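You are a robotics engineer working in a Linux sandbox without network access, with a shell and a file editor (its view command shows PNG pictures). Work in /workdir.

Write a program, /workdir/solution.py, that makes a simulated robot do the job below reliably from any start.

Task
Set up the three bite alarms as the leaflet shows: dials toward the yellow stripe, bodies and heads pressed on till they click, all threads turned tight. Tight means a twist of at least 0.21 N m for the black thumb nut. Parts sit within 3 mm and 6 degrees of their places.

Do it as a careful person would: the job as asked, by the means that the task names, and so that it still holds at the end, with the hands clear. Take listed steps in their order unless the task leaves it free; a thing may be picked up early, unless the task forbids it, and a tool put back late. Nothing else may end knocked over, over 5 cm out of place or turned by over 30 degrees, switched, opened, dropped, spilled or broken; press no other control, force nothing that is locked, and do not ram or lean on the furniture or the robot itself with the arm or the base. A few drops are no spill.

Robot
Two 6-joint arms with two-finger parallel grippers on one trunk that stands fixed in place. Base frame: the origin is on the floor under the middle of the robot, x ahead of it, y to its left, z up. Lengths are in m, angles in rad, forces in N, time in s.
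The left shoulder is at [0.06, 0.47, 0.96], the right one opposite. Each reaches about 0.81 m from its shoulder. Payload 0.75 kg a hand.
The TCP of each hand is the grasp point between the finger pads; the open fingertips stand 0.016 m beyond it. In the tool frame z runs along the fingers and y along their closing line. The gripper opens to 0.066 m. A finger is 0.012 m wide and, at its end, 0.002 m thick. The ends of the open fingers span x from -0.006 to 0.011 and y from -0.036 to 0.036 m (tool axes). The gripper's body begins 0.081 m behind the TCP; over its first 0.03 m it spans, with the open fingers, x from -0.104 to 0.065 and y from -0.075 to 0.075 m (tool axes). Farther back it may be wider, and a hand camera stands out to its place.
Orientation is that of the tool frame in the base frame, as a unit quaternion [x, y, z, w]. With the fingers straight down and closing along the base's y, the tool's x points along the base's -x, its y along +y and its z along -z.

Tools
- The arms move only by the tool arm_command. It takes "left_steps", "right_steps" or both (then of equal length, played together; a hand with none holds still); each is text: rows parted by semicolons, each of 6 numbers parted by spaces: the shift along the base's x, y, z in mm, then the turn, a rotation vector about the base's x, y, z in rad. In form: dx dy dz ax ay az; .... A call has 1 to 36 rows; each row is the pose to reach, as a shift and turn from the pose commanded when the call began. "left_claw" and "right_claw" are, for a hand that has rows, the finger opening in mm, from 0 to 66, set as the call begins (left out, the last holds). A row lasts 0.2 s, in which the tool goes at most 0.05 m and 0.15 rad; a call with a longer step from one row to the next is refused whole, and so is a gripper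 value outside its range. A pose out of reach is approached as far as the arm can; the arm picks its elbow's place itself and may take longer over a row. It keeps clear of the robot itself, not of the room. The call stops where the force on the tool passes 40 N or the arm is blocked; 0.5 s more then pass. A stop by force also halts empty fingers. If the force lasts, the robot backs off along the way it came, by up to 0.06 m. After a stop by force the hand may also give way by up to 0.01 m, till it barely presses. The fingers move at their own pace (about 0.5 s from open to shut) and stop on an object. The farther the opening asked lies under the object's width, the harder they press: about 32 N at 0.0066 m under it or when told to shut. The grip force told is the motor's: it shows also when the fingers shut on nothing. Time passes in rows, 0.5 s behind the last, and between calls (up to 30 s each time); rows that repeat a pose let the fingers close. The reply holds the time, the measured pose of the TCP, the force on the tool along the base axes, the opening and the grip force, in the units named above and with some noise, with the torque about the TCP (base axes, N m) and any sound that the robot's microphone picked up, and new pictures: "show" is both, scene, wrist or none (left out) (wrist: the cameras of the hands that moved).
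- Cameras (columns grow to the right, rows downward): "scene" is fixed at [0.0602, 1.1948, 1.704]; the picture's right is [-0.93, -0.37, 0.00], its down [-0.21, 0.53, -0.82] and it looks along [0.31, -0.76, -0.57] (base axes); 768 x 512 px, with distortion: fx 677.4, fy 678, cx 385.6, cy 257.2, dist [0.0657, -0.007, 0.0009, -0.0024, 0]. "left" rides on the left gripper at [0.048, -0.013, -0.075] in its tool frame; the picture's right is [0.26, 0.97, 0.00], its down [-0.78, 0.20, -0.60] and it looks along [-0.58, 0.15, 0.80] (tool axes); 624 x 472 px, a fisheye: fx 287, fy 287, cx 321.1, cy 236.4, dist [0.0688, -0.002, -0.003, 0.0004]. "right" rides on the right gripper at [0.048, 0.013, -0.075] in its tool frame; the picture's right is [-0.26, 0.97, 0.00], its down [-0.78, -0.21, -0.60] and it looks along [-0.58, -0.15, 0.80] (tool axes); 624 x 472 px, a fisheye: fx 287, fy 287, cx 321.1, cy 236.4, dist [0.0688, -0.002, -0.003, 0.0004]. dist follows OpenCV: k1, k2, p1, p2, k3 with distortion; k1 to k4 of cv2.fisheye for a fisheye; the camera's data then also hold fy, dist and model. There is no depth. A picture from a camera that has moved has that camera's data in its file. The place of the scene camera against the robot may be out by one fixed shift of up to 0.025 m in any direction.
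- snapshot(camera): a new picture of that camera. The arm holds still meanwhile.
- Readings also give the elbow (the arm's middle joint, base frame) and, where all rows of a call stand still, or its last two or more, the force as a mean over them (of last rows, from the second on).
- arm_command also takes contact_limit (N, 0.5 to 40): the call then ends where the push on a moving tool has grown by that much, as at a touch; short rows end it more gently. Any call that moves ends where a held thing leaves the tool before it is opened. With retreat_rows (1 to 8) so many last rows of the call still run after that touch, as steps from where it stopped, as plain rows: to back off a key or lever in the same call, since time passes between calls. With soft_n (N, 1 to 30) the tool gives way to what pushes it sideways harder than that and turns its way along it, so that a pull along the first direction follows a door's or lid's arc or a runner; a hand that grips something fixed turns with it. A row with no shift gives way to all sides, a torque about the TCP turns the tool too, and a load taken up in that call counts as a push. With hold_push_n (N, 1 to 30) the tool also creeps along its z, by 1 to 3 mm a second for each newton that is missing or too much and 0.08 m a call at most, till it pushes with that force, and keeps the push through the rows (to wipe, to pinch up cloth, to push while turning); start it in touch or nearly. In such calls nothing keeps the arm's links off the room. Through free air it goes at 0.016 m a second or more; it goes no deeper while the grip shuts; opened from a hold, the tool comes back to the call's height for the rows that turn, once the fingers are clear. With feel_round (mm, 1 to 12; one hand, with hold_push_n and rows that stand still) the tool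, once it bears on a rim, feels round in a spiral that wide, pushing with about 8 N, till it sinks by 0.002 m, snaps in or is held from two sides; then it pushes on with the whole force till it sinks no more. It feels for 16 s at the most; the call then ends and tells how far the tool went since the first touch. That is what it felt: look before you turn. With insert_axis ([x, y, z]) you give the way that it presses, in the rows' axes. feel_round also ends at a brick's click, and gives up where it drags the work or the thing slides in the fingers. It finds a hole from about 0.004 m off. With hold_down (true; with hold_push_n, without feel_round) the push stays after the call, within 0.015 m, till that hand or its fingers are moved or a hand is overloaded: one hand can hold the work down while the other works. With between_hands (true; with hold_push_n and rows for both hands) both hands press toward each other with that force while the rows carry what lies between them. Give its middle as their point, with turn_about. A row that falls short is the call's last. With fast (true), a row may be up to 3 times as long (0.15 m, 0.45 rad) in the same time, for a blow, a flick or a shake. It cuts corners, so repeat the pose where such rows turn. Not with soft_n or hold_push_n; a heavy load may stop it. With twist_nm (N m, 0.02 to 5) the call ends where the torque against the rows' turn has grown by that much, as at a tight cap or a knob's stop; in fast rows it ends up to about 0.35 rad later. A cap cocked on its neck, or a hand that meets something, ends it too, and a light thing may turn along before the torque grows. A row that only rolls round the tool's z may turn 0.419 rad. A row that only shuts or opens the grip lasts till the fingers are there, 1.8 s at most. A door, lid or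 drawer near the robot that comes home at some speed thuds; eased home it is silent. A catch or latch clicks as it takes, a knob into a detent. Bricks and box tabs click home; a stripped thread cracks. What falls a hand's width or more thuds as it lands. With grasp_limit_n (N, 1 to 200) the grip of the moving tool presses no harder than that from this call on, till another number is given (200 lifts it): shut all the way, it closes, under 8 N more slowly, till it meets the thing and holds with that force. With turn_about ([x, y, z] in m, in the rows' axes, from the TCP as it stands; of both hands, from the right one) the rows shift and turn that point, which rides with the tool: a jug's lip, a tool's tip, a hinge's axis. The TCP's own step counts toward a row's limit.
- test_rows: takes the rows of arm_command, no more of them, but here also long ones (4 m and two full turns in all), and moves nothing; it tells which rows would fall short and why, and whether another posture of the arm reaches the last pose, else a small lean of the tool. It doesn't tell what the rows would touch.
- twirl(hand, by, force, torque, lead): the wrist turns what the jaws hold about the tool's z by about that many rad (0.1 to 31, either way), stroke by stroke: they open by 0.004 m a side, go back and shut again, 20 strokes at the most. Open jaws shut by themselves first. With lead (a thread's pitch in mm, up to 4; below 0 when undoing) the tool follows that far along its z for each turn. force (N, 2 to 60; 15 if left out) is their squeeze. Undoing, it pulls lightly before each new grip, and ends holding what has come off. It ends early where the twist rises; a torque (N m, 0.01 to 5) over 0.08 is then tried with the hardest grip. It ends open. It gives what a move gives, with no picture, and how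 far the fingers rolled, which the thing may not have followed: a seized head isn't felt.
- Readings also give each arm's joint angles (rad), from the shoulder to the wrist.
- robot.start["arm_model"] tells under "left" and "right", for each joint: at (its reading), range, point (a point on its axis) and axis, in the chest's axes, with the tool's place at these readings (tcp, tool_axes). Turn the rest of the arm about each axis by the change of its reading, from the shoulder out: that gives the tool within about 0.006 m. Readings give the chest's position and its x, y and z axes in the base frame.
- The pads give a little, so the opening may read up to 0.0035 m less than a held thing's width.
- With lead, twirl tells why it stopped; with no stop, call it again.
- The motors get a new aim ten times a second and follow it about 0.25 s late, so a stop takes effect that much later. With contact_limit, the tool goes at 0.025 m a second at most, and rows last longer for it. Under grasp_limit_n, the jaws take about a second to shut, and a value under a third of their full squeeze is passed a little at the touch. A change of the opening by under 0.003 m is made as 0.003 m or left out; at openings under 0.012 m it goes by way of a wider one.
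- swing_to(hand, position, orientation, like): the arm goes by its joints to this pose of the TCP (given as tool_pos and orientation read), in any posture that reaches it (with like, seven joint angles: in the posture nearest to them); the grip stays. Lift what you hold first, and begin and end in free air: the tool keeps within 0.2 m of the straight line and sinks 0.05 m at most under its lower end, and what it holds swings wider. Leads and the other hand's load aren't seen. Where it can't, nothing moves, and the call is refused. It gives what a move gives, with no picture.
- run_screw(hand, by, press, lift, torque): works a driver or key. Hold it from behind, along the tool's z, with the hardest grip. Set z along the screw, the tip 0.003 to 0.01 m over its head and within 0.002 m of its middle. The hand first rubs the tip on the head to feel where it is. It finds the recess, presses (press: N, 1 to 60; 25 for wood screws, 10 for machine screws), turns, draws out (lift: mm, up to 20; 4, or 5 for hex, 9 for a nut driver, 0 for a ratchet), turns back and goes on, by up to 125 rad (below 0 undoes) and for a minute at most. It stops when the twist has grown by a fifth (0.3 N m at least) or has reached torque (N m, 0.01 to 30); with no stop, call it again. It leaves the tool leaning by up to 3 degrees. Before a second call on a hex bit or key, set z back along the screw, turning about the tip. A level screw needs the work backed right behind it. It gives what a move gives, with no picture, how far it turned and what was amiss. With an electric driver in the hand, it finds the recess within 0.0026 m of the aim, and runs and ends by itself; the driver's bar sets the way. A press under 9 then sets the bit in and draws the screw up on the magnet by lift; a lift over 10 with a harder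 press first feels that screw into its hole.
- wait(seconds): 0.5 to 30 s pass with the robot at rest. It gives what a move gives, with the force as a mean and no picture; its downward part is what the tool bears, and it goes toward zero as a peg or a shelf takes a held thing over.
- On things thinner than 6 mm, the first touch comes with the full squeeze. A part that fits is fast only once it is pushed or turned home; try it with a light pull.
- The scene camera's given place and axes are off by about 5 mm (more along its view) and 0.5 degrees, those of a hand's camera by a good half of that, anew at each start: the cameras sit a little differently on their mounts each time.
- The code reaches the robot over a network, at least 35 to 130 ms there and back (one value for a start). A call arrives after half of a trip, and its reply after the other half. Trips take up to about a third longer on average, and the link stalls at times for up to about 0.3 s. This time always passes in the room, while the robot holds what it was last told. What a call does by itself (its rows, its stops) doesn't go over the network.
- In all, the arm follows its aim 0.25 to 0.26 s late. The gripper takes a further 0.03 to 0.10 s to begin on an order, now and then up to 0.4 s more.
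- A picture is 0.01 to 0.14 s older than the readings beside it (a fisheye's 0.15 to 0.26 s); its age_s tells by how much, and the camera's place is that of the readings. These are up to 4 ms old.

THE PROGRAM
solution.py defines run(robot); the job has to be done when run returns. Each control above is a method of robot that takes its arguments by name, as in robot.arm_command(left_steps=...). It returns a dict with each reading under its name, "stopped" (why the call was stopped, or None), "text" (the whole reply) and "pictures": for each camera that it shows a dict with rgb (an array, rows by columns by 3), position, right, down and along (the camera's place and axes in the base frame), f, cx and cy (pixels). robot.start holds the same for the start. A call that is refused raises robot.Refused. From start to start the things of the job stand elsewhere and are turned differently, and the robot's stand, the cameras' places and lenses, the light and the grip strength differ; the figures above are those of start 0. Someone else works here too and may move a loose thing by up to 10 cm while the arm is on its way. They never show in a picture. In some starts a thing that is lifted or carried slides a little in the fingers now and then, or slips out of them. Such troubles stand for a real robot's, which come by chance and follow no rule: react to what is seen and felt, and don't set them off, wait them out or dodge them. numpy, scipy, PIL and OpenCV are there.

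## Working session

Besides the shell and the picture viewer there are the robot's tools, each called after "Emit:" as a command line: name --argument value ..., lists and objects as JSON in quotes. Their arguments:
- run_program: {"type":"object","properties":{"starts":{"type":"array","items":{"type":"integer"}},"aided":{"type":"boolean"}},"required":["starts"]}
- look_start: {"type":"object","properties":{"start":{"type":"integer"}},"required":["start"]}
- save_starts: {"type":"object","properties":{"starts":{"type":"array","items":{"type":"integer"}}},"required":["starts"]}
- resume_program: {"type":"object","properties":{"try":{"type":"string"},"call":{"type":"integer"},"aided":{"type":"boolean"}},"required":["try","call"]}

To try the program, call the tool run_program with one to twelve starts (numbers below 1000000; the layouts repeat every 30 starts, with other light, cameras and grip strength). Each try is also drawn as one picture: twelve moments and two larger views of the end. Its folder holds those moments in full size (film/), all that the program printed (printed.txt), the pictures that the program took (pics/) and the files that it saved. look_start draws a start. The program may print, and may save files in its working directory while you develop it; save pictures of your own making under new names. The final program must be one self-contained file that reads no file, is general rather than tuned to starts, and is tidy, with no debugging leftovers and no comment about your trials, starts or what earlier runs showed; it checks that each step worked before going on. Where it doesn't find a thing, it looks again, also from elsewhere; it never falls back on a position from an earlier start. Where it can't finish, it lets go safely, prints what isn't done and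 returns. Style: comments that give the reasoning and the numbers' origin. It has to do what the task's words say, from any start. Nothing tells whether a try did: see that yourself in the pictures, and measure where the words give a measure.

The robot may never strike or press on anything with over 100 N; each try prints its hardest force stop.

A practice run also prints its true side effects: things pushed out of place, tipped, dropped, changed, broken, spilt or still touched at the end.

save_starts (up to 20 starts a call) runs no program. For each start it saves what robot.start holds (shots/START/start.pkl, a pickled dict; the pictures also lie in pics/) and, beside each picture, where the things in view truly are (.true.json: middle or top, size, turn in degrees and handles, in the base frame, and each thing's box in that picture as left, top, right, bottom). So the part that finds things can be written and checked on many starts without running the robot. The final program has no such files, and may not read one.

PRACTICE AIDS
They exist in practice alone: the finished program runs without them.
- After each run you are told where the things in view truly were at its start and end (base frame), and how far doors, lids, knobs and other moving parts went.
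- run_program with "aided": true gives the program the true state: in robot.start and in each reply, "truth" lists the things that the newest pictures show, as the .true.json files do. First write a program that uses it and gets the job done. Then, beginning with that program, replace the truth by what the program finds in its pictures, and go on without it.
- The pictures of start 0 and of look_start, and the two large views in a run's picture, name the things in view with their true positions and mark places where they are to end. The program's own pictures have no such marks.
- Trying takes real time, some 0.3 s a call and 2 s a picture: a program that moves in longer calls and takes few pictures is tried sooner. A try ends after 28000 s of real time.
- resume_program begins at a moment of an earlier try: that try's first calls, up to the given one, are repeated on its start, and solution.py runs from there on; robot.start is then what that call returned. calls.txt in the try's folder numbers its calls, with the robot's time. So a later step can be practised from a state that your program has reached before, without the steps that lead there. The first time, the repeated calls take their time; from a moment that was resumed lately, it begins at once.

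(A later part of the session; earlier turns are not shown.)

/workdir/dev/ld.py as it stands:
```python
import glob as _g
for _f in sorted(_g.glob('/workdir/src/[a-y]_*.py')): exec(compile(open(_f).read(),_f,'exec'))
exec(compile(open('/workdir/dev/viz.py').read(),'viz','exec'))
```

Emit:
run_program --starts '[190,191,192,193,194,195,196,197,198,199]'

```text
start 190: the program ran to its end; ended at 1945 s after 540 calls; force stops 0; side effects: none; picture: runs/050_start190/film.png
truly, at the start (base frame, m): square post middle [0.61, -0.218, 0.81], turned -90.0 degrees; square post middle [0.61, -0.282, 0.81], turned -90.0 degrees; buzz bar middle [0.484, 0.056, 0.754], turned -81.0 degrees; alarm battery middle [0.399, -0.318, 0.764], turned -66.0 degrees; alarm battery middle [0.417, -0.266, 0.764], turned -107.0 degrees; alarm battery middle [0.595, -0.385, 0.764], turned -107.0 degrees; black thumb nut middle [0.341, -0.117, 0.748], turned -101.0 degrees; black thumb nut middle [0.357, -0.267, 0.748], turned -106.0 degrees; red alarm body middle [0.36, 0.318, 0.773], turned -58.0 degrees; red alarm head middle [0.65, 0.47, 0.77], turned -86.0 degrees; green alarm body middle [0.442, 0.433, 0.773], turned -125.0 degrees; green alarm head middle [0.637, 0.276, 0.77], turned -88.0 degrees; blue alarm body middle [0.373, 0.167, 0.773], turned -124.0 degrees; blue alarm head middle [0.443, 0.352, 0.77], turned -57.0 degrees
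truly, at the end (base frame, m): square post middle [0.59, -0.02, 0.812], turned 178.0 degrees; square post middle [0.59, 0.12, 0.812], turned -2.0 degrees; buzz bar middle [0.591, 0.051, 0.862], turned -90.0 degrees; black thumb nut middle [0.59, 0.12, 0.87], turned -43.0 degrees; black thumb nut middle [0.59, -0.02, 0.87], turned -19.0 degrees; red alarm body middle [0.59, 0.191, 0.895], turned -90.0 degrees; red alarm head middle [0.59, 0.191, 0.954], turned -89.0 degrees; green alarm body middle [0.591, 0.051, 0.895], turned -90.0 degrees; green alarm head middle [0.591, 0.051, 0.954], turned -90.0 degrees; blue alarm body middle [0.591, -0.089, 0.895], turned -89.0 degrees; blue alarm head middle [0.591, -0.089, 0.954], turned -89.0 degrees
green battery: the battery does not go in
red head: the red head is not where it was

start 191: the program ran to its end; ended at 1621 s after 468 calls; force stops 0; side effects: none; picture: runs/050_start191/film.png
truly, at the start (base frame, m): square post middle [0.61, -0.218, 0.81], turned -90.0 degrees; square post middle [0.61, -0.282, 0.81], turned -90.0 degrees; buzz bar middle [0.495, 0.043, 0.754], turned -90.0 degrees; alarm battery middle [0.483, -0.331, 0.764], turned -74.0 degrees; alarm battery middle [0.591, -0.42, 0.764], turned -62.0 degrees; alarm battery middle [0.73, -0.352, 0.764], turned -119.0 degrees; black thumb nut middle [0.396, -0.156, 0.748], turned -67.0 degrees; black thumb nut middle [0.599, -0.145, 0.748], turned -84.0 degrees; red alarm body middle [0.468, 0.371, 0.773], turned -68.0 degrees; red alarm head middle [0.523, 0.474, 0.77], turned -100.0 degrees; green alarm body middle [0.343, 0.364, 0.773], turned -65.0 degrees; green alarm head middle [0.603, 0.24, 0.77], turned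 -76.0 degrees; blue alarm body middle [0.409, 0.229, 0.773], turned -72.0 degrees; blue alarm head middle [0.634, 0.305, 0.77], turned -103.0 degrees
truly, at the end (base frame, m): square post middle [0.59, -0.02, 0.812], turned 178.0 degrees; square post middle [0.59, 0.12, 0.812], turned -2.0 degrees; buzz bar middle [0.591, 0.05, 0.862], turned -90.0 degrees; alarm battery middle [0.593, 0.191, 0.926], turned -90.0 degrees; alarm battery middle [0.592, 0.05, 0.926], turned -90.0 degrees; alarm battery middle [0.698, -0.329, 0.749], turned -159.0 degrees; black thumb nut middle [0.591, -0.02, 0.87], turned -153.0 degrees; black thumb nut middle [0.591, 0.12, 0.87], turned -85.0 degrees; red alarm body middle [0.593, 0.19, 0.895], turned -90.0 degrees; red alarm head middle [0.523, 0.474, 0.77], turned -100.0 degrees; green alarm body middle [0.592, 0.05, 0.895], turned -91.0 degrees; green alarm head middle [0.479, 0.299, 0.77], turned -65.0 degrees; blue alarm body middle [0.59, -0.09, 0.895], turned -90.0 degrees; blue alarm head middle [0.634, 0.305, 0.77], turned -103.0 degrees
left nut: the nut is not where it was
blue battery: the battery slipped out of the fingers
blue battery: no way to take the battery
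blue battery: no way to take the battery
blue battery: no way to take the battery
blue battery: no way to take the battery
blue battery: no way to take the battery
blue battery: no way to take the battery
blue battery: no way to take the battery
blue battery: no way to take the battery
blue battery: no way to take the battery
Not done: blue battery did not work out.  Not mounted: red head, green head, blue head, battery.

start 192: the program ran to its end; ended at 1761 s after 497 calls; force stops 1, the hardest at 40 N; side effects: none; picture: runs/050_start192/film.png
truly, at the start (base frame, m): square post middle [0.61, -0.218, 0.81], turned -90.0 degrees; square post middle [0.61, -0.282, 0.81], turned -90.0 degrees; buzz bar middle [0.498, 0.026, 0.754], turned -75.0 degrees; alarm battery middle [0.54, -0.316, 0.764], turned -75.0 degrees; alarm battery middle [0.49, -0.367, 0.764], turned -122.0 degrees; alarm battery middle [0.605, -0.348, 0.764], turned -65.0 degrees; black thumb nut middle [0.401, -0.157, 0.748], turned -59.0 degrees; black thumb nut middle [0.526, -0.189, 0.748], turned -71.0 degrees; red alarm body middle [0.373, 0.274, 0.773], turned -98.0 degrees; red alarm head middle [0.497, 0.382, 0.77], turned -82.0 degrees; green alarm body middle [0.409, 0.386, 0.773], turned -56.0 degrees; green alarm head middle [0.613, 0.321, 0.77], turned -87.0 degrees; blue alarm body middle [0.593, 0.213, 0.773], turned -81.0 degrees; blue alarm head middle [0.483, 0.304, 0.77], turned -123.0 degrees
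truly, at the end (base frame, m): square post middle [0.59, -0.02, 0.812], turned 179.0 degrees; square post middle [0.59, 0.12, 0.812], turned -2.0 degrees; buzz bar middle [0.59, 0.05, 0.862], turned -90.0 degrees; black thumb nut middle [0.59, 0.12, 0.87], turned -2.0 degrees; black thumb nut middle [0.59, -0.02, 0.87], turned -38.0 degrees; red alarm body middle [0.59, 0.19, 0.895], turned -90.0 degrees; red alarm head middle [0.59, 0.19, 0.954], turned 90.0 degrees; green alarm body middle [0.59, 0.05, 0.895], turned -90.0 degrees; green alarm head middle [0.59, 0.05, 0.954], turned -90.0 degrees; blue alarm body middle [0.591, -0.09, 0.895], turned -89.0 degrees; blue alarm head middle [0.591, -0.09, 0.954], turned -89.0 degrees

start 193: the program ran to its end; ended at 1824 s after 572 calls; force stops 2, the hardest at 40 N; side effects: none; picture: runs/050_start193/film.png
truly, at the start (base frame, m): square post middle [0.61, -0.168, 0.81], turned -90.0 degrees; square post middle [0.61, -0.232, 0.81], turned -90.0 degrees; buzz bar middle [0.499, 0.095, 0.754], turned -99.0 degrees; alarm battery middle [0.423, -0.352, 0.764], turned -92.0 degrees; alarm battery middle [0.548, -0.263, 0.764], turned -73.0 degrees; alarm battery middle [0.481, -0.345, 0.764], turned -114.0 degrees; black thumb nut middle [0.419, -0.094, 0.748], turned -77.0 degrees; black thumb nut middle [0.413, -0.216, 0.748], turned -108.0 degrees; red alarm body middle [0.388, 0.327, 0.773], turned -100.0 degrees; red alarm head middle [0.475, 0.415, 0.77], turned -127.0 degrees; green alarm body middle [0.389, 0.426, 0.773], turned -97.0 degrees; green alarm head middle [0.525, 0.317, 0.77], turned -117.0 degrees; blue alarm body middle [0.425, 0.264, 0.773], turned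 -86.0 degrees; blue alarm head middle [0.538, 0.431, 0.77], turned -89.0 degrees
truly, at the end (base frame, m): square post middle [0.59, 0.03, 0.812], turned -2.0 degrees; square post middle [0.59, 0.17, 0.812], turned -2.0 degrees; buzz bar middle [0.59, 0.101, 0.862], turned -90.0 degrees; black thumb nut middle [0.59, 0.17, 0.87], turned -46.0 degrees; black thumb nut middle [0.59, 0.03, 0.87], turned -21.0 degrees; red alarm body middle [0.591, 0.241, 0.895], turned -90.0 degrees; red alarm head middle [0.591, 0.241, 0.954], turned -90.0 degrees; green alarm body middle [0.59, 0.101, 0.895], turned -91.0 degrees; green alarm head middle [0.59, 0.101, 0.954], turned -91.0 degrees; blue alarm body middle [0.589, -0.039, 0.895], turned -90.0 degrees; blue alarm head middle [0.589, -0.039, 0.954], turned -90.0 degrees

start 194: the program ran to its end; ended at 1885 s after 516 calls; force stops 0; side effects: none; picture: runs/050_start194/film.png
truly, at the start (base frame, m): square post middle [0.61, -0.218, 0.81], turned -90.0 degrees; square post middle [0.61, -0.282, 0.81], turned -90.0 degrees; buzz bar middle [0.448, 0.078, 0.754], turned -68.0 degrees; alarm battery middle [0.529, -0.237, 0.764], turned -77.0 degrees; alarm battery middle [0.538, -0.375, 0.764], turned -127.0 degrees; alarm battery middle [0.483, -0.372, 0.764], turned -92.0 degrees; black thumb nut middle [0.435, -0.176, 0.748], turned -100.0 degrees; black thumb nut middle [0.459, -0.244, 0.748], turned -120.0 degrees; red alarm body middle [0.379, 0.369, 0.773], turned -121.0 degrees; red alarm head middle [0.518, 0.366, 0.77], turned -97.0 degrees; green alarm body middle [0.482, 0.43, 0.773], turned -89.0 degrees; green alarm head middle [0.595, 0.306, 0.77], turned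 -101.0 degrees; blue alarm body middle [0.331, 0.164, 0.773], turned -95.0 degrees; blue alarm head middle [0.574, 0.372, 0.77], turned -76.0 degrees
truly, at the end (base frame, m): square post middle [0.59, -0.02, 0.812], turned 178.0 degrees; square post middle [0.59, 0.12, 0.812], turned -2.0 degrees; buzz bar middle [0.59, 0.05, 0.862], turned -90.0 degrees; alarm battery middle [0.589, -0.09, 0.926], turned -91.0 degrees; black thumb nut middle [0.59, 0.12, 0.87], turned -64.0 degrees; black thumb nut middle [0.59, -0.02, 0.87], turned -49.0 degrees; red alarm body middle [0.592, 0.19, 0.895], turned -90.0 degrees; red alarm head middle [0.592, 0.19, 0.954], turned -90.0 degrees; green alarm body middle [0.59, 0.05, 0.895], turned -91.0 degrees; green alarm head middle [0.59, 0.05, 0.954], turned -91.0 degrees; blue alarm body middle [0.589, -0.09, 0.895], turned -90.0 degrees; blue alarm head middle [0.589, -0.09, 0.954], turned -89.0 degrees
red battery: the battery slipped out of the fingers

start 195: the program ran to its end; ended at 1747 s after 526 calls; force stops 0; side effects: none; picture: runs/050_start195/film.png
truly, at the start (base frame, m): square post middle [0.61, -0.168, 0.81], turned -90.0 degrees; square post middle [0.61, -0.232, 0.81], turned -90.0 degrees; buzz bar middle [0.464, 0.109, 0.754], turned -91.0 degrees; alarm battery middle [0.378, -0.241, 0.764], turned -87.0 degrees; alarm battery middle [0.554, -0.215, 0.764], turned -96.0 degrees; alarm battery middle [0.594, -0.341, 0.764], turned -84.0 degrees; black thumb nut middle [0.472, -0.164, 0.748], turned -80.0 degrees; black thumb nut middle [0.359, -0.131, 0.748], turned -102.0 degrees; red alarm body middle [0.403, 0.373, 0.773], turned -100.0 degrees; red alarm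 head middle [0.483, 0.434, 0.77], turned -117.0 degrees; green alarm body middle [0.517, 0.568, 0.773], turned -96.0 degrees; green alarm head middle [0.624, 0.279, 0.77], turned -82.0 degrees; blue alarm body middle [0.336, 0.238, 0.773], turned -68.0 degrees; blue alarm head middle [0.496, 0.337, 0.77], turned -54.0 degrees
truly, at the end (base frame, m): square post middle [0.59, 0.03, 0.812], turned -2.0 degrees; square post middle [0.59, 0.17, 0.812], turned -2.0 degrees; buzz bar middle [0.59, 0.1, 0.862], turned -90.0 degrees; black thumb nut middle [0.59, 0.03, 0.87], turned -17.0 degrees; black thumb nut middle [0.59, 0.17, 0.87], turned -132.0 degrees; red alarm body middle [0.591, 0.24, 0.895], turned -90.0 degrees; red alarm head middle [0.591, 0.24, 0.954], turned -91.0 degrees; green alarm body middle [0.59, 0.1, 0.895], turned -91.0 degrees; green alarm head middle [0.59, 0.1, 0.954], turned -92.0 degrees; blue alarm body middle [0.59, -0.04, 0.895], turned -90.0 degrees; blue alarm head middle [0.59, -0.04, 0.954], turned -90.0 degrees

start 196: the program ran to its end; ended at 1980 s after 563 calls; force stops 0; side effects: none; picture: runs/050_start196/film.png
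truly, at the start (base frame, m): square post middle [0.61, -0.218, 0.81], turned -90.0 degrees; square post middle [0.61, -0.282, 0.81], turned -90.0 degrees; buzz bar middle [0.435, 0.029, 0.754], turned -80.0 degrees; alarm battery middle [0.394, -0.237, 0.764], turned -94.0 degrees; alarm battery middle [0.671, -0.255, 0.764], turned -71.0 degrees; alarm battery middle [0.714, -0.32, 0.764], turned -52.0 degrees; black thumb nut middle [0.46, -0.187, 0.748], turned -102.0 degrees; black thumb nut middle [0.456, -0.322, 0.748], turned -72.0 degrees; red alarm body middle [0.369, 0.325, 0.773], turned -71.0 degrees; red alarm head middle [0.574, 0.485, 0.77], turned -93.0 degrees; green alarm body middle [0.494, 0.504, 0.773], turned -74.0 degrees; green alarm head middle [0.54, 0.287, 0.77], turned -74.0 degrees; blue alarm body middle [0.475, 0.252, 0.773], turned -66.0 degrees; blue alarm head middle [0.523, 0.401, 0.77], turned -105.0 degrees
truly, at the end (base frame, m): square post middle [0.59, -0.02, 0.812], turned 88.0 degrees; square post middle [0.59, 0.12, 0.812], turned -2.0 degrees; buzz bar middle [0.59, 0.049, 0.862], turned -91.0 degrees; alarm battery middle [0.589, -0.09, 0.926], turned 91.0 degrees; black thumb nut middle [0.59, 0.12, 0.87], turned -60.0 degrees; black thumb nut middle [0.59, -0.02, 0.87], turned -140.0 degrees; red alarm body middle [0.592, 0.189, 0.895], turned -91.0 degrees; red alarm head middle [0.592, 0.189, 0.954], turned -91.0 degrees; green alarm body middle [0.59, 0.049, 0.895], turned -91.0 degrees; green alarm head middle [0.59, 0.049, 0.954], turned -91.0 degrees; blue alarm body middle [0.589, -0.091, 0.895], turned -90.0 degrees; blue alarm head middle [0.589, -0.091, 0.954], turned -90.0 degrees
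right post: the post does not go home
right post: the post does not go home

start 197: the program ran to its end; ended at 2019 s after 565 calls; force stops 0; side effects: none; picture: runs/050_start197/film.png
truly, at the start (base frame, m): square post middle [0.61, -0.218, 0.81], turned -90.0 degrees; square post middle [0.61, -0.282, 0.81], turned -90.0 degrees; buzz bar middle [0.418, 0.013, 0.754], turned -96.0 degrees; alarm battery middle [0.493, -0.389, 0.764], turned -71.0 degrees; alarm battery middle [0.542, -0.312, 0.764], turned -111.0 degrees; alarm battery middle [0.702, -0.25, 0.764], turned -104.0 degrees; black thumb nut middle [0.515, -0.089, 0.748], turned -127.0 degrees; black thumb nut middle [0.413, -0.265, 0.748], turned -57.0 degrees; red alarm body middle [0.492, 0.381, 0.773], turned -118.0 degrees; red alarm head middle [0.611, 0.485, 0.77], turned -52.0 degrees; green alarm body middle [0.353, 0.342, 0.773], turned -117.0 degrees; green alarm head middle [0.499, 0.282, 0.77], turned -76.0 degrees; blue alarm body middle [0.588, 0.232, 0.773], turned -85.0 degrees; blue alarm head middle [0.561, 0.355, 0.77], turned -96.0 degrees
truly, at the end (base frame, m): square post middle [0.59, 0.12, 0.812], turned -2.0 degrees; square post middle [0.59, -0.02, 0.812], turned 179.0 degrees; buzz bar middle [0.59, 0.049, 0.862], turned -90.0 degrees; black thumb nut middle [0.59, -0.02, 0.87], turned -92.0 degrees; black thumb nut middle [0.59, 0.12, 0.87], turned 6.0 degrees; red alarm body middle [0.59, 0.189, 0.895], turned -90.0 degrees; red alarm head middle [0.59, 0.189, 0.954], turned -90.0 degrees; green alarm body middle [0.59, 0.049, 0.895], turned -90.0 degrees; green alarm head middle [0.59, 0.049, 0.954], turned -90.0 degrees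; blue alarm body middle [0.591, -0.091, 0.895], turned -89.0 degrees; blue alarm head middle [0.591, -0.091, 0.954], turned -89.0 degrees
left post: the post does not go home
right post: the post is not where it was

start 198: the program ran to its end; ended at 2015 s after 540 calls; force stops 1, the hardest at 40 N; side effects: none; picture: runs/050_start198/film.png
truly, at the start (base frame, m): square post middle [0.61, -0.218, 0.81], turned -90.0 degrees; square post middle [0.61, -0.282, 0.81], turned -90.0 degrees; buzz bar middle [0.447, 0.027, 0.754], turned -106.0 degrees; alarm battery middle [0.428, -0.307, 0.764], turned -82.0 degrees; alarm battery middle [0.523, -0.419, 0.764], turned -113.0 degrees; alarm battery middle [0.568, -0.343, 0.764], turned -115.0 degrees; black thumb nut middle [0.536, -0.195, 0.748], turned -63.0 degrees; black thumb nut middle [0.402, -0.259, 0.748], turned -99.0 degrees; red alarm body middle [0.351, 0.354, 0.773], turned -86.0 degrees; red alarm head middle [0.636, 0.369, 0.77], turned -102.0 degrees; green alarm body middle [0.453, 0.433, 0.773], turned -107.0 degrees; green alarm head middle [0.475, 0.281, 0.77], turned -78.0 degrees; blue alarm body middle [0.343, 0.171, 0.773], turned -101.0 degrees; blue alarm head middle [0.55, 0.32, 0.77], turned -124.0 degrees
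truly, at the end (base frame, m): square post middle [0.59, -0.02, 0.812], turned 178.0 degrees; square post middle [0.59, 0.119, 0.812], turned -2.0 degrees; buzz bar middle [0.589, 0.049, 0.862], turned -90.0 degrees; alarm battery middle [0.428, -0.307, 0.764], turned -82.0 degrees; alarm battery middle [0.523, -0.419, 0.764], turned -113.0 degrees; alarm battery middle [0.568, -0.343, 0.764], turned -115.0 degrees; black thumb nut middle [0.589, 0.119, 0.87], turned -61.0 degrees; black thumb nut middle [0.589, -0.02, 0.87], turned -54.0 degrees; red alarm body middle [0.351, 0.354, 0.773], turned -86.0 degrees; red alarm head middle [0.636, 0.369, 0.77], turned -102.0 degrees; green alarm body middle [0.453, 0.433, 0.773], turned -107.0 degrees; green alarm head middle [0.475, 0.281, 0.77], turned -78.0 degrees; blue alarm body middle [0.343, 0.171, 0.773], turned -101.0 degrees; blue alarm head middle [0.55, 0.32, 0.77], turned -124.0 degrees
red body: the red body is not where it was
red body: the red body does not stand
red body: the red body does not stand
red body: the red body does not stand
red body: the red body does not stand
red body: the red body does not stand
red body: the red body does not stand
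red body: the red body does not stand
red body: the red body does not stand
red body: the red body does not stand
Not done: red body did not work out.  Not mounted: red body, green body, blue body, red head, green head, blue head, battery, battery, battery.

start 199: the program ran to its end; ended at 2072 s after 567 calls; force stops 0; side effects: none; picture: runs/050_start199/film.png
truly, at the start (base frame, m): square post middle [0.61, -0.218, 0.81], turned -90.0 degrees; square post middle [0.61, -0.282, 0.81], turned -90.0 degrees; buzz bar middle [0.432, 0.074, 0.754], turned -92.0 degrees; alarm battery middle [0.437, -0.366, 0.764], turned -108.0 degrees; alarm battery middle [0.565, -0.37, 0.764], turned -70.0 degrees; alarm battery middle [0.571, -0.31, 0.764], turned -94.0 degrees; black thumb nut middle [0.41, -0.135, 0.748], turned -102.0 degrees; black thumb nut middle [0.403, -0.264, 0.748], turned -81.0 degrees; red alarm body middle [0.357, 0.341, 0.773], turned -74.0 degrees; red alarm head middle [0.45, 0.346, 0.77], turned -63.0 degrees; green alarm body middle [0.497, 0.449, 0.773], turned -84.0 degrees; green alarm head middle [0.507, 0.29, 0.77], turned -89.0 degrees; blue alarm body middle [0.339, 0.25, 0.773], turned -93.0 degrees; blue alarm head middle [0.569, 0.345, 0.77], turned -109.0 degrees
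truly, at the end (base frame, m): square post middle [0.59, -0.02, 0.812], turned 179.0 degrees; square post middle [0.59, 0.12, 0.812], turned -2.0 degrees; buzz bar middle [0.589, 0.05, 0.862], turned -90.0 degrees; alarm battery middle [0.59, -0.09, 0.926], turned -90.0 degrees; black thumb nut middle [0.59, 0.12, 0.87], turned -82.0 degrees; black thumb nut middle [0.59, -0.02, 0.87], turned 8.0 degrees; red alarm body middle [0.589, 0.19, 0.895], turned -90.0 degrees; red alarm head middle [0.589, 0.19, 0.954], turned -90.0 degrees; green alarm body middle [0.589, 0.05, 0.895], turned -90.0 degrees; green alarm head middle [0.589, 0.05, 0.954], turned -91.0 degrees; blue alarm body middle [0.589, -0.09, 0.895], turned -89.0 degrees; blue alarm head middle [0.589, -0.09, 0.954], turned -90.0 degrees
bar: the bar does not go home
```

```bash
cd /workdir; for s in 191 198; do echo == $s; ls runs/050_start$s; ls runs/050_start$s/pics | wc -l; tail -60 runs/050_start$s/calls.txt | cut -c1-150 | head -5; done; cat /tmp/sheet153.py; ls dev
```

```text
== 191
calls.txt
film
film.png
pics
printed.txt
solution.py
434
409 1426.7 s arm_command
410 1428.1 s arm_command
411 1431.0 s arm_command
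412 1438.2 s arm_command
413 1441.8 s arm_command
== 198
calls.txt
film
film.png
pics
printed.txt
solution.py
590
481 1813.5 s arm_command
482 1817.1 s arm_command
483 1819.8 s arm_command
484 1823.6 s arm_command
485 1827.3 s arm_command
import sys
from PIL import Image, ImageDraw
d=sys.argv[1]; names=sys.argv[2:]
W,H=468,354
cols=4
rows=(len(names)+cols-1)//cols
S=Image.new('RGB',(W*cols,H*rows))
import glob
for i,n in enumerate(names):
    f=glob.glob(f'{d}/pics/{int(n):03d}_*.png')[0]
    im=Image.open(f).convert('RGB').resize((W,H))
    ImageDraw.Draw(im).text((4,4),f.split('/')[-1],fill=(255,255,0))
    S.paste(im,((i%cols)*W,(i//cols)*H))
S.save('/tmp/a.png')
__pycache__
build.py
camlib.py
cpl.py
curve.py
data.py
dry.py
ex1.py
ex2.py
ex3.py
ex4.py
ex5.py
exlib.py
fakesim.py
fault.py
fitall.py
fitbat.py
fitbody.py
fithead.py
fitparts.py
harness.py
kin0.py
lag.py
ld.py
loadtest.py
mk.sh
mont.py
pecks.py
prog.py
replay.py
rl.py
rs.py
survey.py
survey2.py
sv.py
t_survey.py
view.py
viz.py
x1.py
x10.py
x2.py
x3.py
x4.py
x5.py
x6.py
x7.py
x8.py
x9.py
xl.py
zoom.py
```

View /workdir/runs/050_start198/film.png

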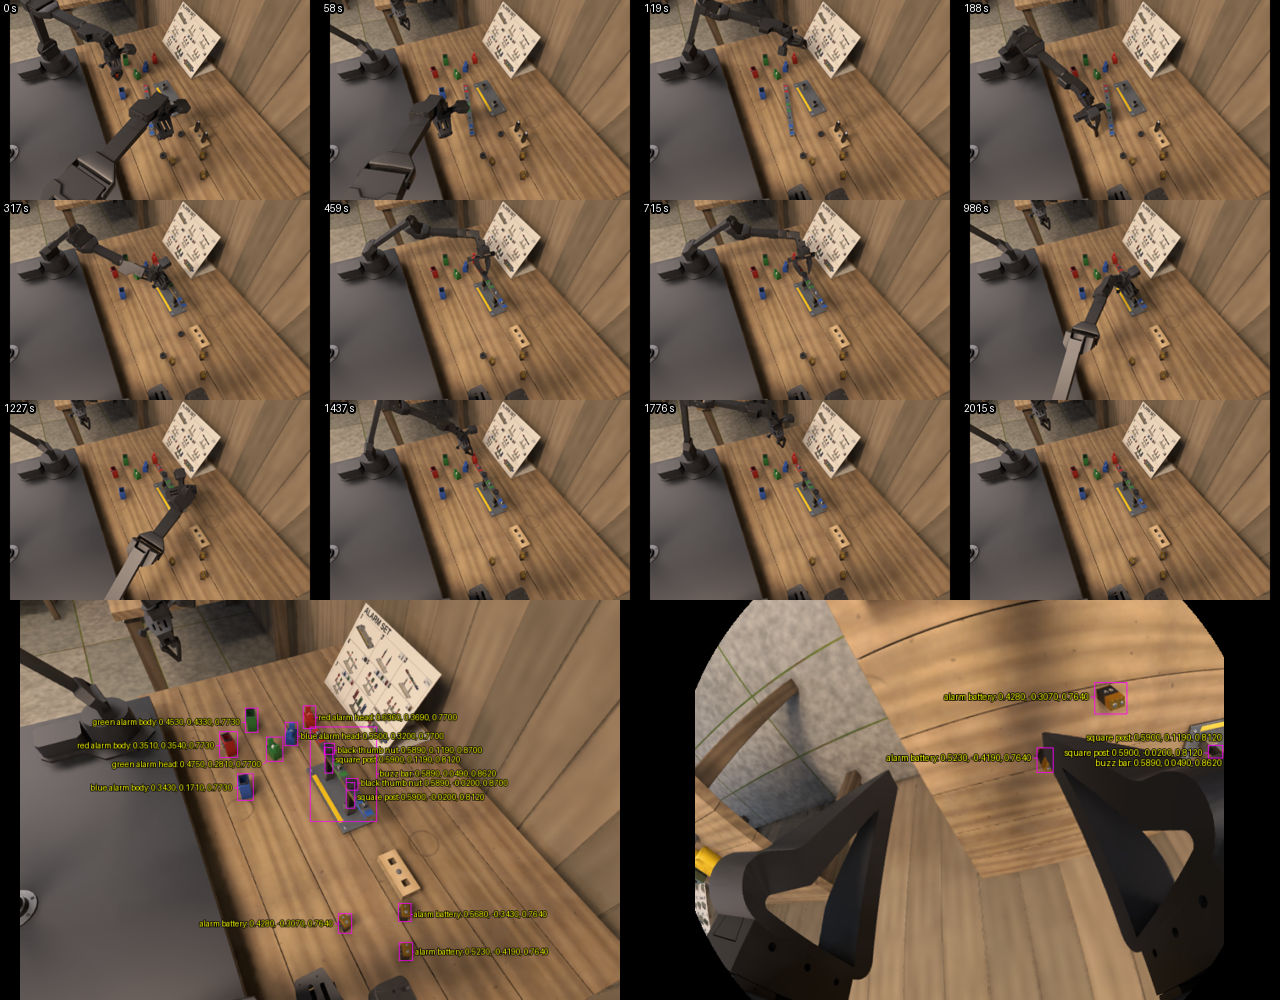

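```bash
cd /workdir; cat dev/replay.py; sed -n 80,140p dev/harness.py; awk '{print $1,$2,$4}' runs/050_start198/calls.txt | sed -n '255,330p' | tr '\n' ';'; ls runs/050_start198/pics | sed -n '200,330p' | grep png | tr '\n' ' '
```

```text
"""Feeds the program a logged run's replies from a checkpoint up to a call, then the live robot."""
import pickle, glob, json, numpy as np, harness, prog
from PIL import Image
class Replay:
    def __init__(s,robot,run,first,last):
        s.r=robot;s.start=robot.start;s.Refused=robot.Refused
        C=pickle.load(open(run+'/log.pkl','rb'))['calls']
        files=iter(sorted(f for f in glob.glob(run+'/pics/*.png') if '/000_' not in f))
        for c in C: c['files']={p:next(files) for p in c['pics']}
        s.q=[c for c in C if first<c['n']<=last]
    def __getattr__(s,name):
        def call(**k):
            if not s.q: return getattr(s.r,name)(**k)
            c=s.q.pop(0);assert c['name']==name,(c['n'],name)
            if c['k']!=k: harness.note('differs')
            return dict(c['r'],pictures={p:dict(json.load(open(f[:-3]+'json')),rgb=np.array(Image.open(f).convert('RGB'))) for p,f in c['files'].items()})
        return call
def main(robot,run,cp,last,until):
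    run='/workdir/runs/'+run
    harness.main(Replay(robot,run,int(cp[3:6]),last),run+'/'+cp,until)
    t=arm.load
    try: g(H,arm,place,**k)
    finally: note('  left',mm(t.pose-place.pose),t.state,'%.2f'%t.match)
@wrapm(Fitter,'sweep')
def sweep(g,H,arm,nut):
    r=g(H,arm,nut);note('  sweep',r[0].tilt,r[0].heading,r[-1].heading);return r
@wrapm(Hands,'identify')
def identify(g,H,thing):
    g(H,thing);x=truth(H.room,thing,thing.pose)
    note('FOUND',thing.name,((thing.pose@thing.shape.middle)*1000).round(),'up',thing.pose.R[2].round(2),'z',thing.pose.R[:,2].round(2),'m%.2f'%thing.match,thing.state,thing.doubted,x and (x['centre'],x['yaw'],x['tilt']))
@wrapm(Hands,'look')
def look(g,H,arm,**k):
    g(H,arm,**k);f=sys._getframe(2)
    if f.f_code.co_name=='stroke': n=f.f_locals['nut'];x=truth(H.room,n,n.pose);note('  nut',mm(n.pose-n.place.pose)[:3],n.state,'%.2f'%n.match,*((x['centre'][2],x['yaw']) if x else ()))
UNTIL=[None]
@wrapm(Job,'insist')
def insist(g,H,name,*a):
    H.__dict__.setdefault('done',[])
    if name in H.done: return
    if name==UNTIL[0]: raise SystemExit
    note('==',name,'clock %.0f real %.0f wait %.0f'%(LINK.clock,time.time()-T0,LINK.wait));g(H,name,*a);H.done.append(name);checkpoint(H,name);end()
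def checkpoint(job,name):
    keep=[a.reply for a in job.arms];sh=[(t.shape,t.grasps,t.rescues) for t in job.room.things]
    job.room.sight=None
    for a in job.arms: a.picture=None;a.reply={k:v for k,v in a.reply.items() if k!='pictures'}
    for t in job.room.things: t.shape=t.grasps=t.rescues=None
    pickle.dump((LINK.n,job),open('cp_%03d_%s.pkl'%(LINK.n,name.replace(' ','_')),'wb'))
    for a,r in zip(job.arms,keep): a.reply=r
    for t,x in zip(job.room.things,sh): t.shape,t.grasps,t.rescues=x
def begin(robot,cp=None):
    global LINK
    LINK=Link(robot)
    if not cp: return LINK,Job(LINK)
    LINK.n,job=pickle.load(open(cp,'rb'))
    job.room.robot=LINK;job.__dict__.setdefault('fruitless',0)
    for a in job.arms: a.robot=LINK
    fresh=Room.__new__(Room)
    _m=Room.mount_camera;Room.mount_camera=lambda *a:None
    class R: start=pickle.load(open('/workdir/shots/0/start.pkl','rb'))
    fresh.__init__(R);Room.mount_camera=_m
    for a,b in zip(job.room.things+[job.room.block]+job.arms,fresh.things+[fresh.block]+fresh.arms):
        for k,v in vars(b).items():
            if k in('shape','grasps','rescues') or not hasattr(a,k): setattr(a,k,v)
    return LINK,job
def end():
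    pickle.dump(dict(looks=LOOKS,calls=LINK.calls),open('log.pkl','wb'))
def main(robot,cp=None,until=None):
    UNTIL[0]=until;link,job=begin(robot,cp)
    try:
        _J=prog.Job
        def made(robot): prog.Job=_J;return job
        prog.Job=made
        prog.run(link)
    except SystemExit: pass
    except Exception: note(traceback.format_exc());print(traceback.format_exc()[-400:])
    note('== end clock %.0f real %.0f wait %.0f'%(LINK.clock,time.time()-T0,LINK.wait));end()
@wrapm(Sight,'orient')
def orient(g,s,things):
    e=s.eye;g(s,things);note('  ORIENT',len(things),mm(s.eye-e))
255 1050.6 arm_command;256 1052.0 arm_command;257 1058.2 arm_command;258 1060.0 arm_command;259 1065.2 arm_command;260 1066.6 arm_command;261 1071.6 arm_command;262 1073.6 arm_command;263 1078.8 arm_command;264 1080.2 arm_command;265 1086.4 arm_command;266 1088.2 arm_command;267 1093.4 arm_command;268 1095.0 arm_command;269 1102.0 arm_command;270 1103.6 arm_command;271 1108.8 arm_command;272 1110.4 arm_command;273 1117.4 arm_command;274 1119.4 arm_command;275 1124.6 arm_command;276 1126.2 arm_command;277 1131.2 arm_command;278 1133.0 arm_command;279 1138.2 arm_command;280 1139.9 arm_command;281 1147.3 arm_command;282 1149.2 arm_command;283 1154.4 arm_command;284 1156.0 arm_command;285 1161.0 arm_command;286 1162.8 arm_command;287 1167.8 arm_command;288 1169.4 arm_command;289 1174.4 arm_command;290 1176.5 arm_command;291 1181.7 arm_command;292 1183.3 arm_command;293 1190.3 arm_command;294 1192.2 arm_command;295 1197.4 arm_command;296 1199.0 arm_command;297 1205.2 arm_command;298 1207.1 arm_command;299 1212.3 arm_command;300 1213.9 arm_command;301 1219.7 arm_command;302 1221.5 arm_command;303 1226.7 arm_command;304 1228.3 arm_command;305 1233.3 arm_command;306 1235.1 arm_command;307 1240.3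 arm_command;308 1241.9 arm_command;309 1247.3 arm_command;310 1249.2 arm_command;311 1250.0 swing_to;312 1254.8 arm_command;313 1256.4 arm_command;314 1259.7 arm_command;315 1260.5 swing_to;316 1261.9 arm_command;317 1264.9 arm_command;318 1266.5 arm_command;319 1269.1 arm_command;320 1270.5 arm_command;321 1272.8 arm_command;322 1274.4 arm_command;323 1279.4 arm_command;324 1281.7 arm_command;325 1286.8 arm_command;326 1288.5 arm_command;327 1293.5 arm_command;328 1295.3 arm_command;329 1300.3 arm_command;330 1302.0 arm_command;316_right.png 321_right.png 325_right.png 329_right.png 333_right.png 338_right.png 342_right.png 346_right.png 350_right.png 354_right.png 359_right.png 364_right.png 369_right.png 373_right.png 377_right.png 382_right.png 386_right.png 390_right.png 394_right.png 398_right.png 400_right.png 401_right.png 402_right.png 407_right.png 411_right.png 415_right.png 419_right.png 423_right.png 425_right.png 427_left.png 429_left.png 430_left.png 431_left.png 432_left.png 433_left.png 434_left.png 435_left.png 436_left.png 437_left.png 438_left.png 439_left.png 440_left.png 441_left.png 442_left.png 443_left.png 444_left.png 445_left.png 446_left.png 447_left.png 448_left.png 449_left.png 451_left.png 452_left.png 453_left.png 454_left.png 455_left.png 456_left.png 457_left.png 458_left.png 459_left.png 460_left.png 461_left.png 462_left.png 463_left.png 464_left.png 465_left.png 
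```

```bash
cd /workdir; python /tmp/sheet153.py runs/050_start198 1 2 3 4 5 6 427 429 430 431 432 433 434 435 436 437; ls runs/050_start198/pics | grep png | head -40 | tr '\n' ' '; cat runs/050_start198/pics/427_left.json; cat dev/t_survey.py dev/rs.py | head -80
```

```text
000_left.png 000_right.png 000_scene.png 003_left.png 005_left.png 007_left.png 009_left.png 010_left.png 013_right.png 015_right.png 017_right.png 018_right.png 020_right.png 021_right.png 023_right.png 024_right.png 026_right.png 028_right.png 030_right.png 033_left.png 034_left.png 036_left.png 037_left.png 039_left.png 041_left.png 044_right.png 045_right.png 048_right.png 049_right.png 050_right.png 053_right.png 056_left.png 057_left.png 060_left.png 061_left.png 062_left.png 064_left.png 065_left.png 067_left.png 070_right.png {"position": [0.5376, 0.3811, 0.8823], "right": [-0.0571, 0.9855, -0.1596], "down": [0.4272, 0.1685, 0.8883], "along": [0.9024, -0.0174, -0.4307], "f": 287.0, "cx": 321.1, "cy": 236.4, "fy": 287.0, "dist": [0.0688, -0.002, -0.003, 0.0004], "model": "fisheye", "age_s": 0.233}exec(open('/workdir/dev/ld.py').read());exec(open('/workdir/dev/replay.py').read())
import sys
ims=[]
for n in map(int,sys.argv[1:]):
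    room=Room(Fake(start(n)));T=truth(n)
    for f in sorted(glob.glob(f'runs/007_start{n}/pics/*t.png'))[2:]:
        arm=feed(room,f);t0=time.time()
        s=room.see(arm,[t for t in room.things if not t.pose or t.state=="missed"])
        print(f[-13:-4],'%.1fs'%(time.time()-t0),' '.join('%s:%s%.0f'%(t.name[0]+t.name.split()[-1][:3],t.state[0],t.match*100) for t in room.things if t.pose and t.state))
        ims.append(show(s,s=.8))
    for t in room.things:
        if not t.pose: print('MISSING',t.name);continue
        c=[x for x in T if all(w in x['name'] for w in t.name.split())]
        if not c: print(t.name,t.pose.p*1000,'%.1f'%(t.pose.yaw/DEG),end='; ');continue
        x=min(c,key=lambda x:np.linalg.norm(x['centre'][:2]-t.pose.p[:2]))
        print(t.name,((t.pose.p[:2]-x['centre'][:2])*1000).round(),'%.0f'%(wrap(t.pose.yaw-(x['yaw']+90)*DEG,t.period)/DEG),end='; ')
    print()
sheet(ims[:12],4)
"""Replay the survey pictures of a run through Room.see: rs.py RUN"""
import sys;sys.path.insert(0,'/workdir/dev')
from view import *
def fresh(run):
    n=int(run.split('start')[-1].split('_')[0])
    class R: start=dict(globals()['start'](n%30))
    R.start['pictures']={a:picdata(f'{run}/pics/000_{a}.png') for a in('left','right')}
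    return Room(R)
def feed(room,c,PM):
    name='left' if 'left_steps' in c['k'] else 'right';arm=room.arms[name=='right']
    arm.read(c['r']);arm.picture=picdata(PM[c['n']]);return arm
if __name__=='__main__':
    run,log,PM=getrun(sys.argv[1]);room=fresh(run)
    _w=Sight.weigh
    def weigh(s,thing,pose,score):
        r=_w(s,thing,pose,score)
        if thing.name in sys.argv[2:]: print('   ',thing.name,(pose.p*1000).round(),'score %.2f worth %.1f'%(score,r[0]))
        return r
    Sight.weigh=weigh
    _g=Sight.guesses
    def guesses(s,thing,*a):
        r=list(_g(s,thing,*a));b=max(r,key=lambda g:g[0])
        if thing.name in sys.argv[2:]: print('  guess',thing.name,(b[1].p*1000).round(),'%.2f'%b[0])
        return r
    Sight.guesses=guesses
    for c in log['calls']:
        if c['n'] in PM:
            arm=feed(room,c,PM);room.see(arm,[t for t in room.things if not t.pose or t.state=='missed']);print(c['n'],[t.name for t in room.things if not t.pose])
            if all(t.pose for t in room.things) or c['n']>22: breakTraceback (most recent call last):
  File "/tmp/sheet153.py", line 10, in <module>
    f=glob.glob(f'{d}/pics/{int(n):03d}_*.png')[0]
      ~~~~~~~~~~~~~~~~~~~~~~~~~~~~~~~~~~~~~~~~~^^^
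IndexError: list index out of range
```

View /tmp/a.png

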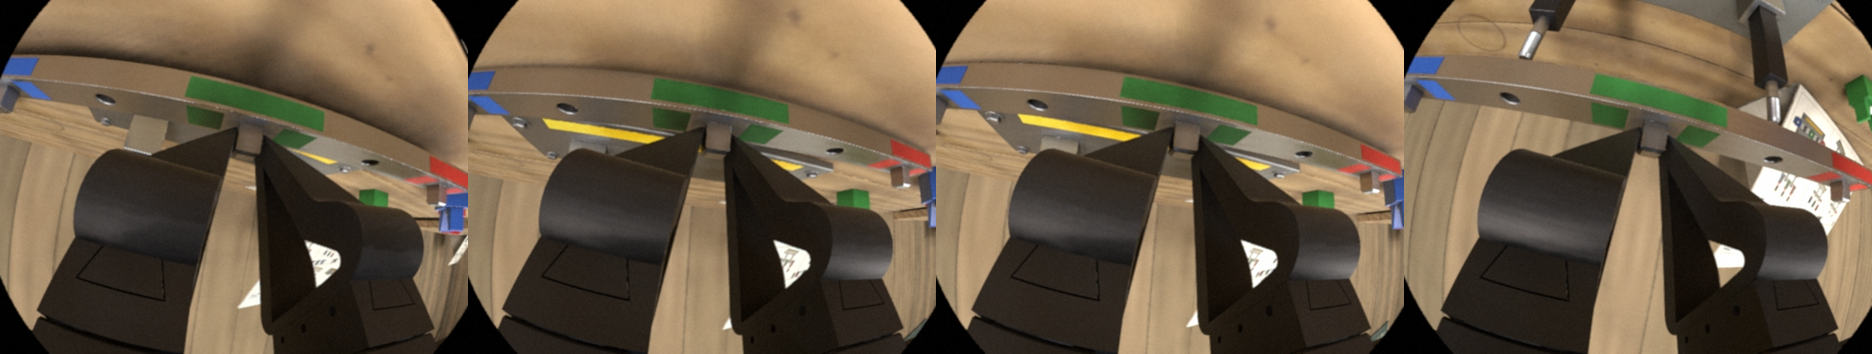

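```bash
cd /workdir; python /tmp/sheet153.py runs/050_start198 3 5 7 9 10 427 429 430 431 432 433 434; cat dev/view.py; cat dev/ld.py; cat src/e_linkage.py | sed -n 1,60p
```

```text
"""view.py RUN n[:crop] ... : overlays of logged looks; crop = f (full), l (load), or thing index"""
import sys,pickle,json,glob;sys.path.insert(0,'/workdir/dev')
from prog import *
exec(open('/workdir/dev/viz.py').read())
from PIL import Image
def picdata(f):
    d=json.load(open(f[:-4]+'.json'));d['rgb']=np.array(Image.open(f).convert('RGB'));return d
def shapes():
    class R: start=start(0)
    m=Room.mount_camera;Room.mount_camera=lambda *a:None;r=Room(R);Room.mount_camera=m;return r
def picmap(run,log):
    ns=[c['n'] for c in log['calls'] if c.get('pics',c['k'].get('show','none')!='none')]
    fs=sorted(glob.glob(run+'/pics/*t.png'),key=lambda f:int(f.split('/')[-1].split('_')[0]))
    return dict(zip(ns[::-1],fs[::-1]))
def getrun(tag):
    run=glob.glob(f'/workdir/runs/{tag}*')[0];log=pickle.load(open(run+'/log.pkl','rb'));return run,log,picmap(run,log)
if __name__=='__main__':
    run,log,PM=getrun(sys.argv[1]);L={l['n']:l for l in log['looks']};R=shapes();ims=[]
    for a in sys.argv[2:]:
        n,_,crop=a.partition(':');l=L[min(L,key=lambda k:abs(k-int(n)))];pic=Picture(picdata(PM[l['n']]),l['balance'])
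        items=[Item(t.shape,p) for t,(_,p,held,_,_) in zip(R.things,l['things']) if p and not held]
        if l['load'] is not None: items.insert(0,Item(R.things[l['load']].shape,l['mount'].inv@l['grip'],None,True))
        items.append(Item(fingers(round(l['gap']/MM)),l['mount'].inv,None,True,False))
        if l['block']: items.append(Item(R.block.shape,l['block'],measured=False))
        if crop[:1]=='r': items=[];crop=crop[1:]
        k=dict(s=1,crop=(0,0,624,472)) if not crop else dict(s=2,crop=(156,100,468,336)) if crop=='c' else dict(s=2,crop=(156,20,468,256)) if crop=='b' else dict(s=4,crop=tuple(w-int(v)+d for v,d,w in zip(crop.split(',')*2,(-78,-59,78,59),(624,472)*2)))
        ims.append(label(draw(pic,items,l['eye'],**k),'%d %s'%(l['n'],' '.join('%s%s%.0f'%(t[0][0]+t[0].split()[-1][:3],t[3][0],t[4]*100) for t in l['things'] if t[3] and t[1]))))
    sheet(ims,min(len(ims),2 if len(ims)==4 else 3))
import glob as _g
for _f in sorted(_g.glob('/workdir/src/[a-y]_*.py')): exec(compile(open(_f).read(),_f,'exec'))
exec(compile(open('/workdir/dev/viz.py').read(),'viz','exec'))
# ---------------------------------------------------------------------------
# The arms' geometry.  The room's frame is the base frame raised to the table top.
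# ---------------------------------------------------------------------------

TABLE = 0.74   # a usual table; only the first guess, each arm measures its height over it

# Upper arm, forearm, wrist to TCP, and the crank in the upper arm: from robot.start["arm_model"].
UPPER, FORE, HAND, CRANK = 0.3059, 0.300, 0.1997, 0.196


def about_z(angle):
    c, s = math.cos(angle), math.sin(angle)
    return np.array([[c, -s, 0], [s, c, 0], [0, 0, 1]])


def about_y(angle):
    c, s = math.cos(angle), math.sin(angle)
    return np.array([[c, 0, s], [0, 1, 0], [-s, 0, c]])


def pointing(tilt, heading=0.0):
    """Tool axes with the fingers `tilt` off straight down toward `heading`, camera behind them."""
    return about_z(heading) @ about_y(-tilt) @ np.diag([-1., 1, -1])


def linkage(q):
    """The tool's pose from the shoulder, and each joint's axis and a point on it."""
    waist = about_z(q[0])
    elbow = waist @ about_y(q[1] + CRANK)[:, 2] * UPPER
    forearm = waist @ about_y(q[1] + q[2])
    wrist = elbow + forearm[:, 2] * FORE
    rolled = forearm @ about_z(q[3])
    tool = rolled @ about_y(q[4]) @ about_z(q[5])
    axes = np.array([EZ, waist[:, 1], waist[:, 1], forearm[:, 2], rolled[:, 1], tool[:, 2]])
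    points = np.array([0 * EZ, 0 * EZ, elbow, wrist, wrist, wrist])
    return Pose(wrist + tool[:, 2] * HAND, tool), axes, points


def jacobian(q):
    """The tool's shift and turn per radian of each joint (6 by 6)."""
    tool, axes, points = linkage(q)
    return np.r_[np.cross(axes, tool.p - points).T, axes.T]


def joints_for(tool):
    """Joint angles, elbow up, that put the tool at this pose from the shoulder; None if too far."""
    x, y, z = tool.p - tool.R[:, 2] * HAND
    span = math.hypot(x, y, z)
    if not 0.1 < span < UPPER + FORE:
        return None
    waist, pitch = math.atan2(y, x), math.atan2(math.hypot(x, y), z)
    upper = pitch - math.acos((UPPER ** 2 + span ** 2 - FORE ** 2) / (2 * UPPER * span))
    fore = pitch + math.acos((FORE ** 2 + span ** 2 - UPPER ** 2) / (2 * FORE * span))
    rest = (about_z(waist) @ about_y(fore)).T @ tool.R
    return np.array([waist, upper - CRANK, fore - upper + CRANK, math.atan2(rest[1, 2], rest[0, 2]),
                     math.acos(np.clip(rest[2, 2], -1, 1)), math.atan2(rest[2, 1], -rest[2, 0])])
```

View /tmp/a.png

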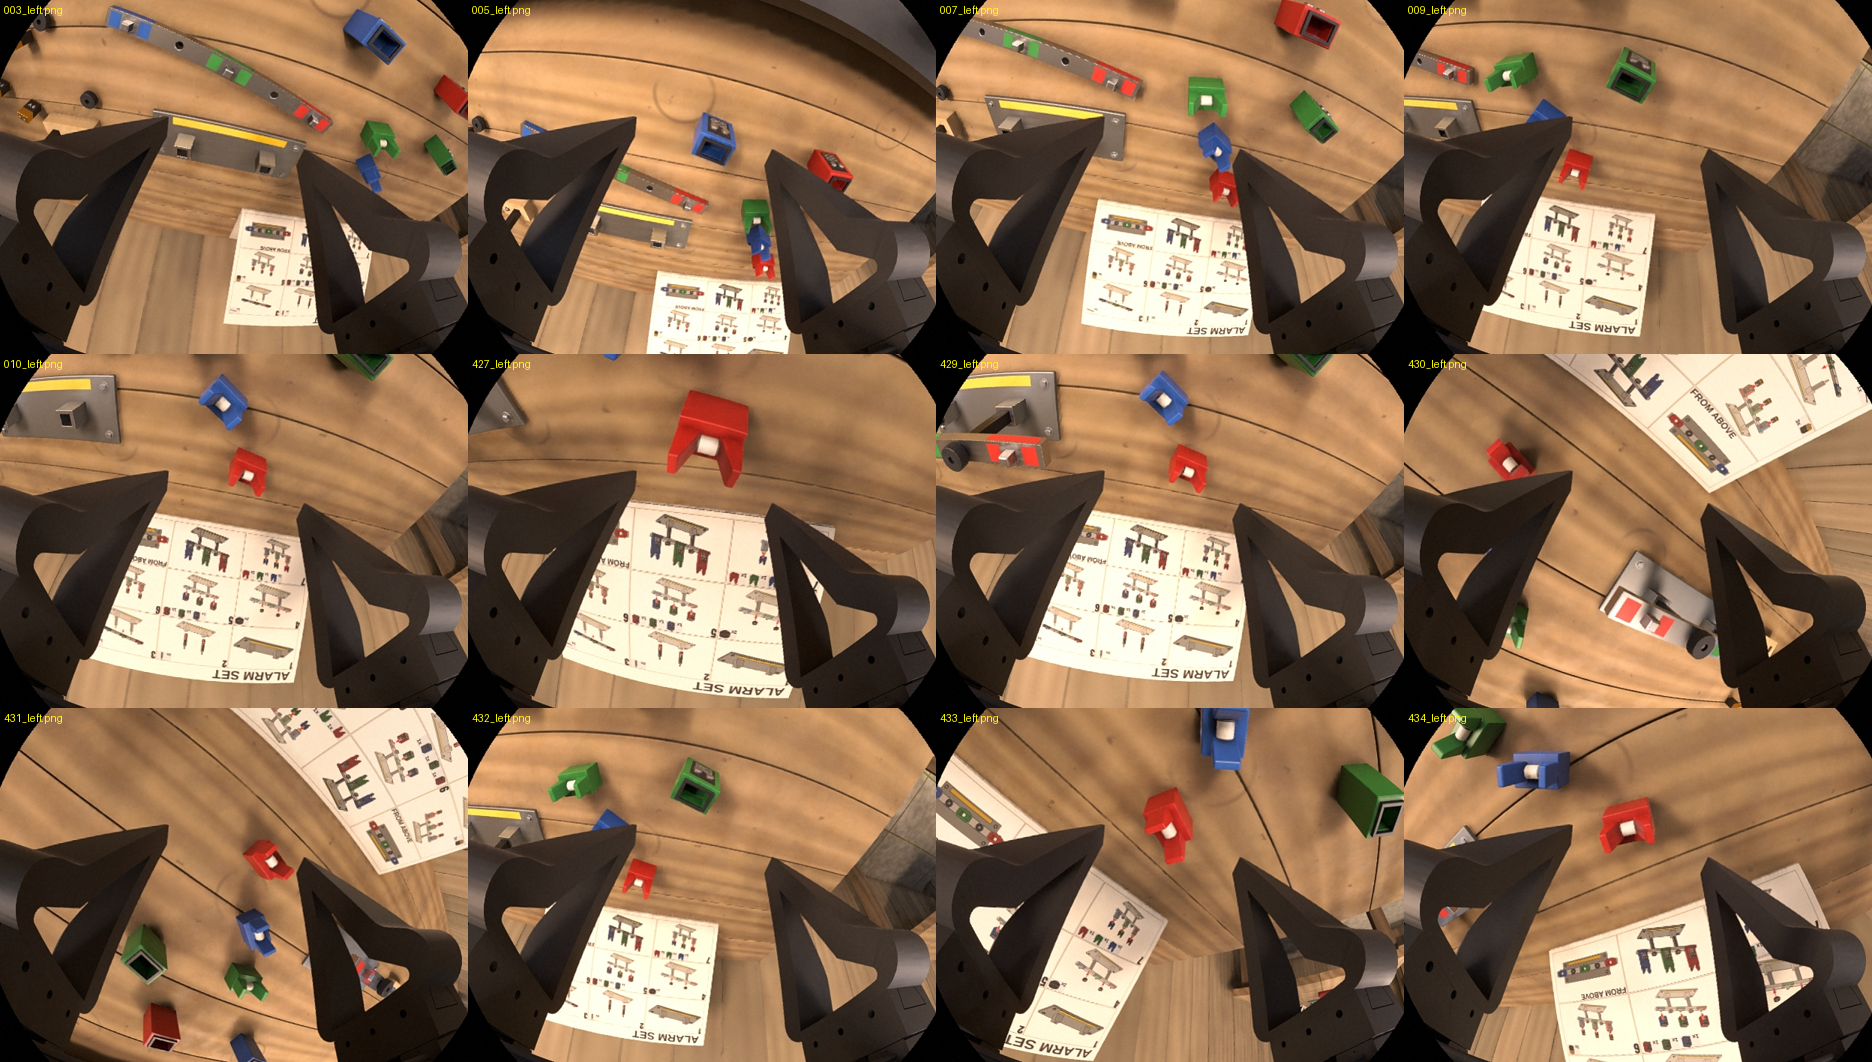

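Emit:
save_starts --starts '[198,191]'

```text
shots/198: start.pkl, pics/000_scene.true.json, pics/000_right.true.json, pics/000_left.true.json
shots/191: start.pkl, pics/000_scene.true.json, pics/000_right.true.json, pics/000_left.true.json
```

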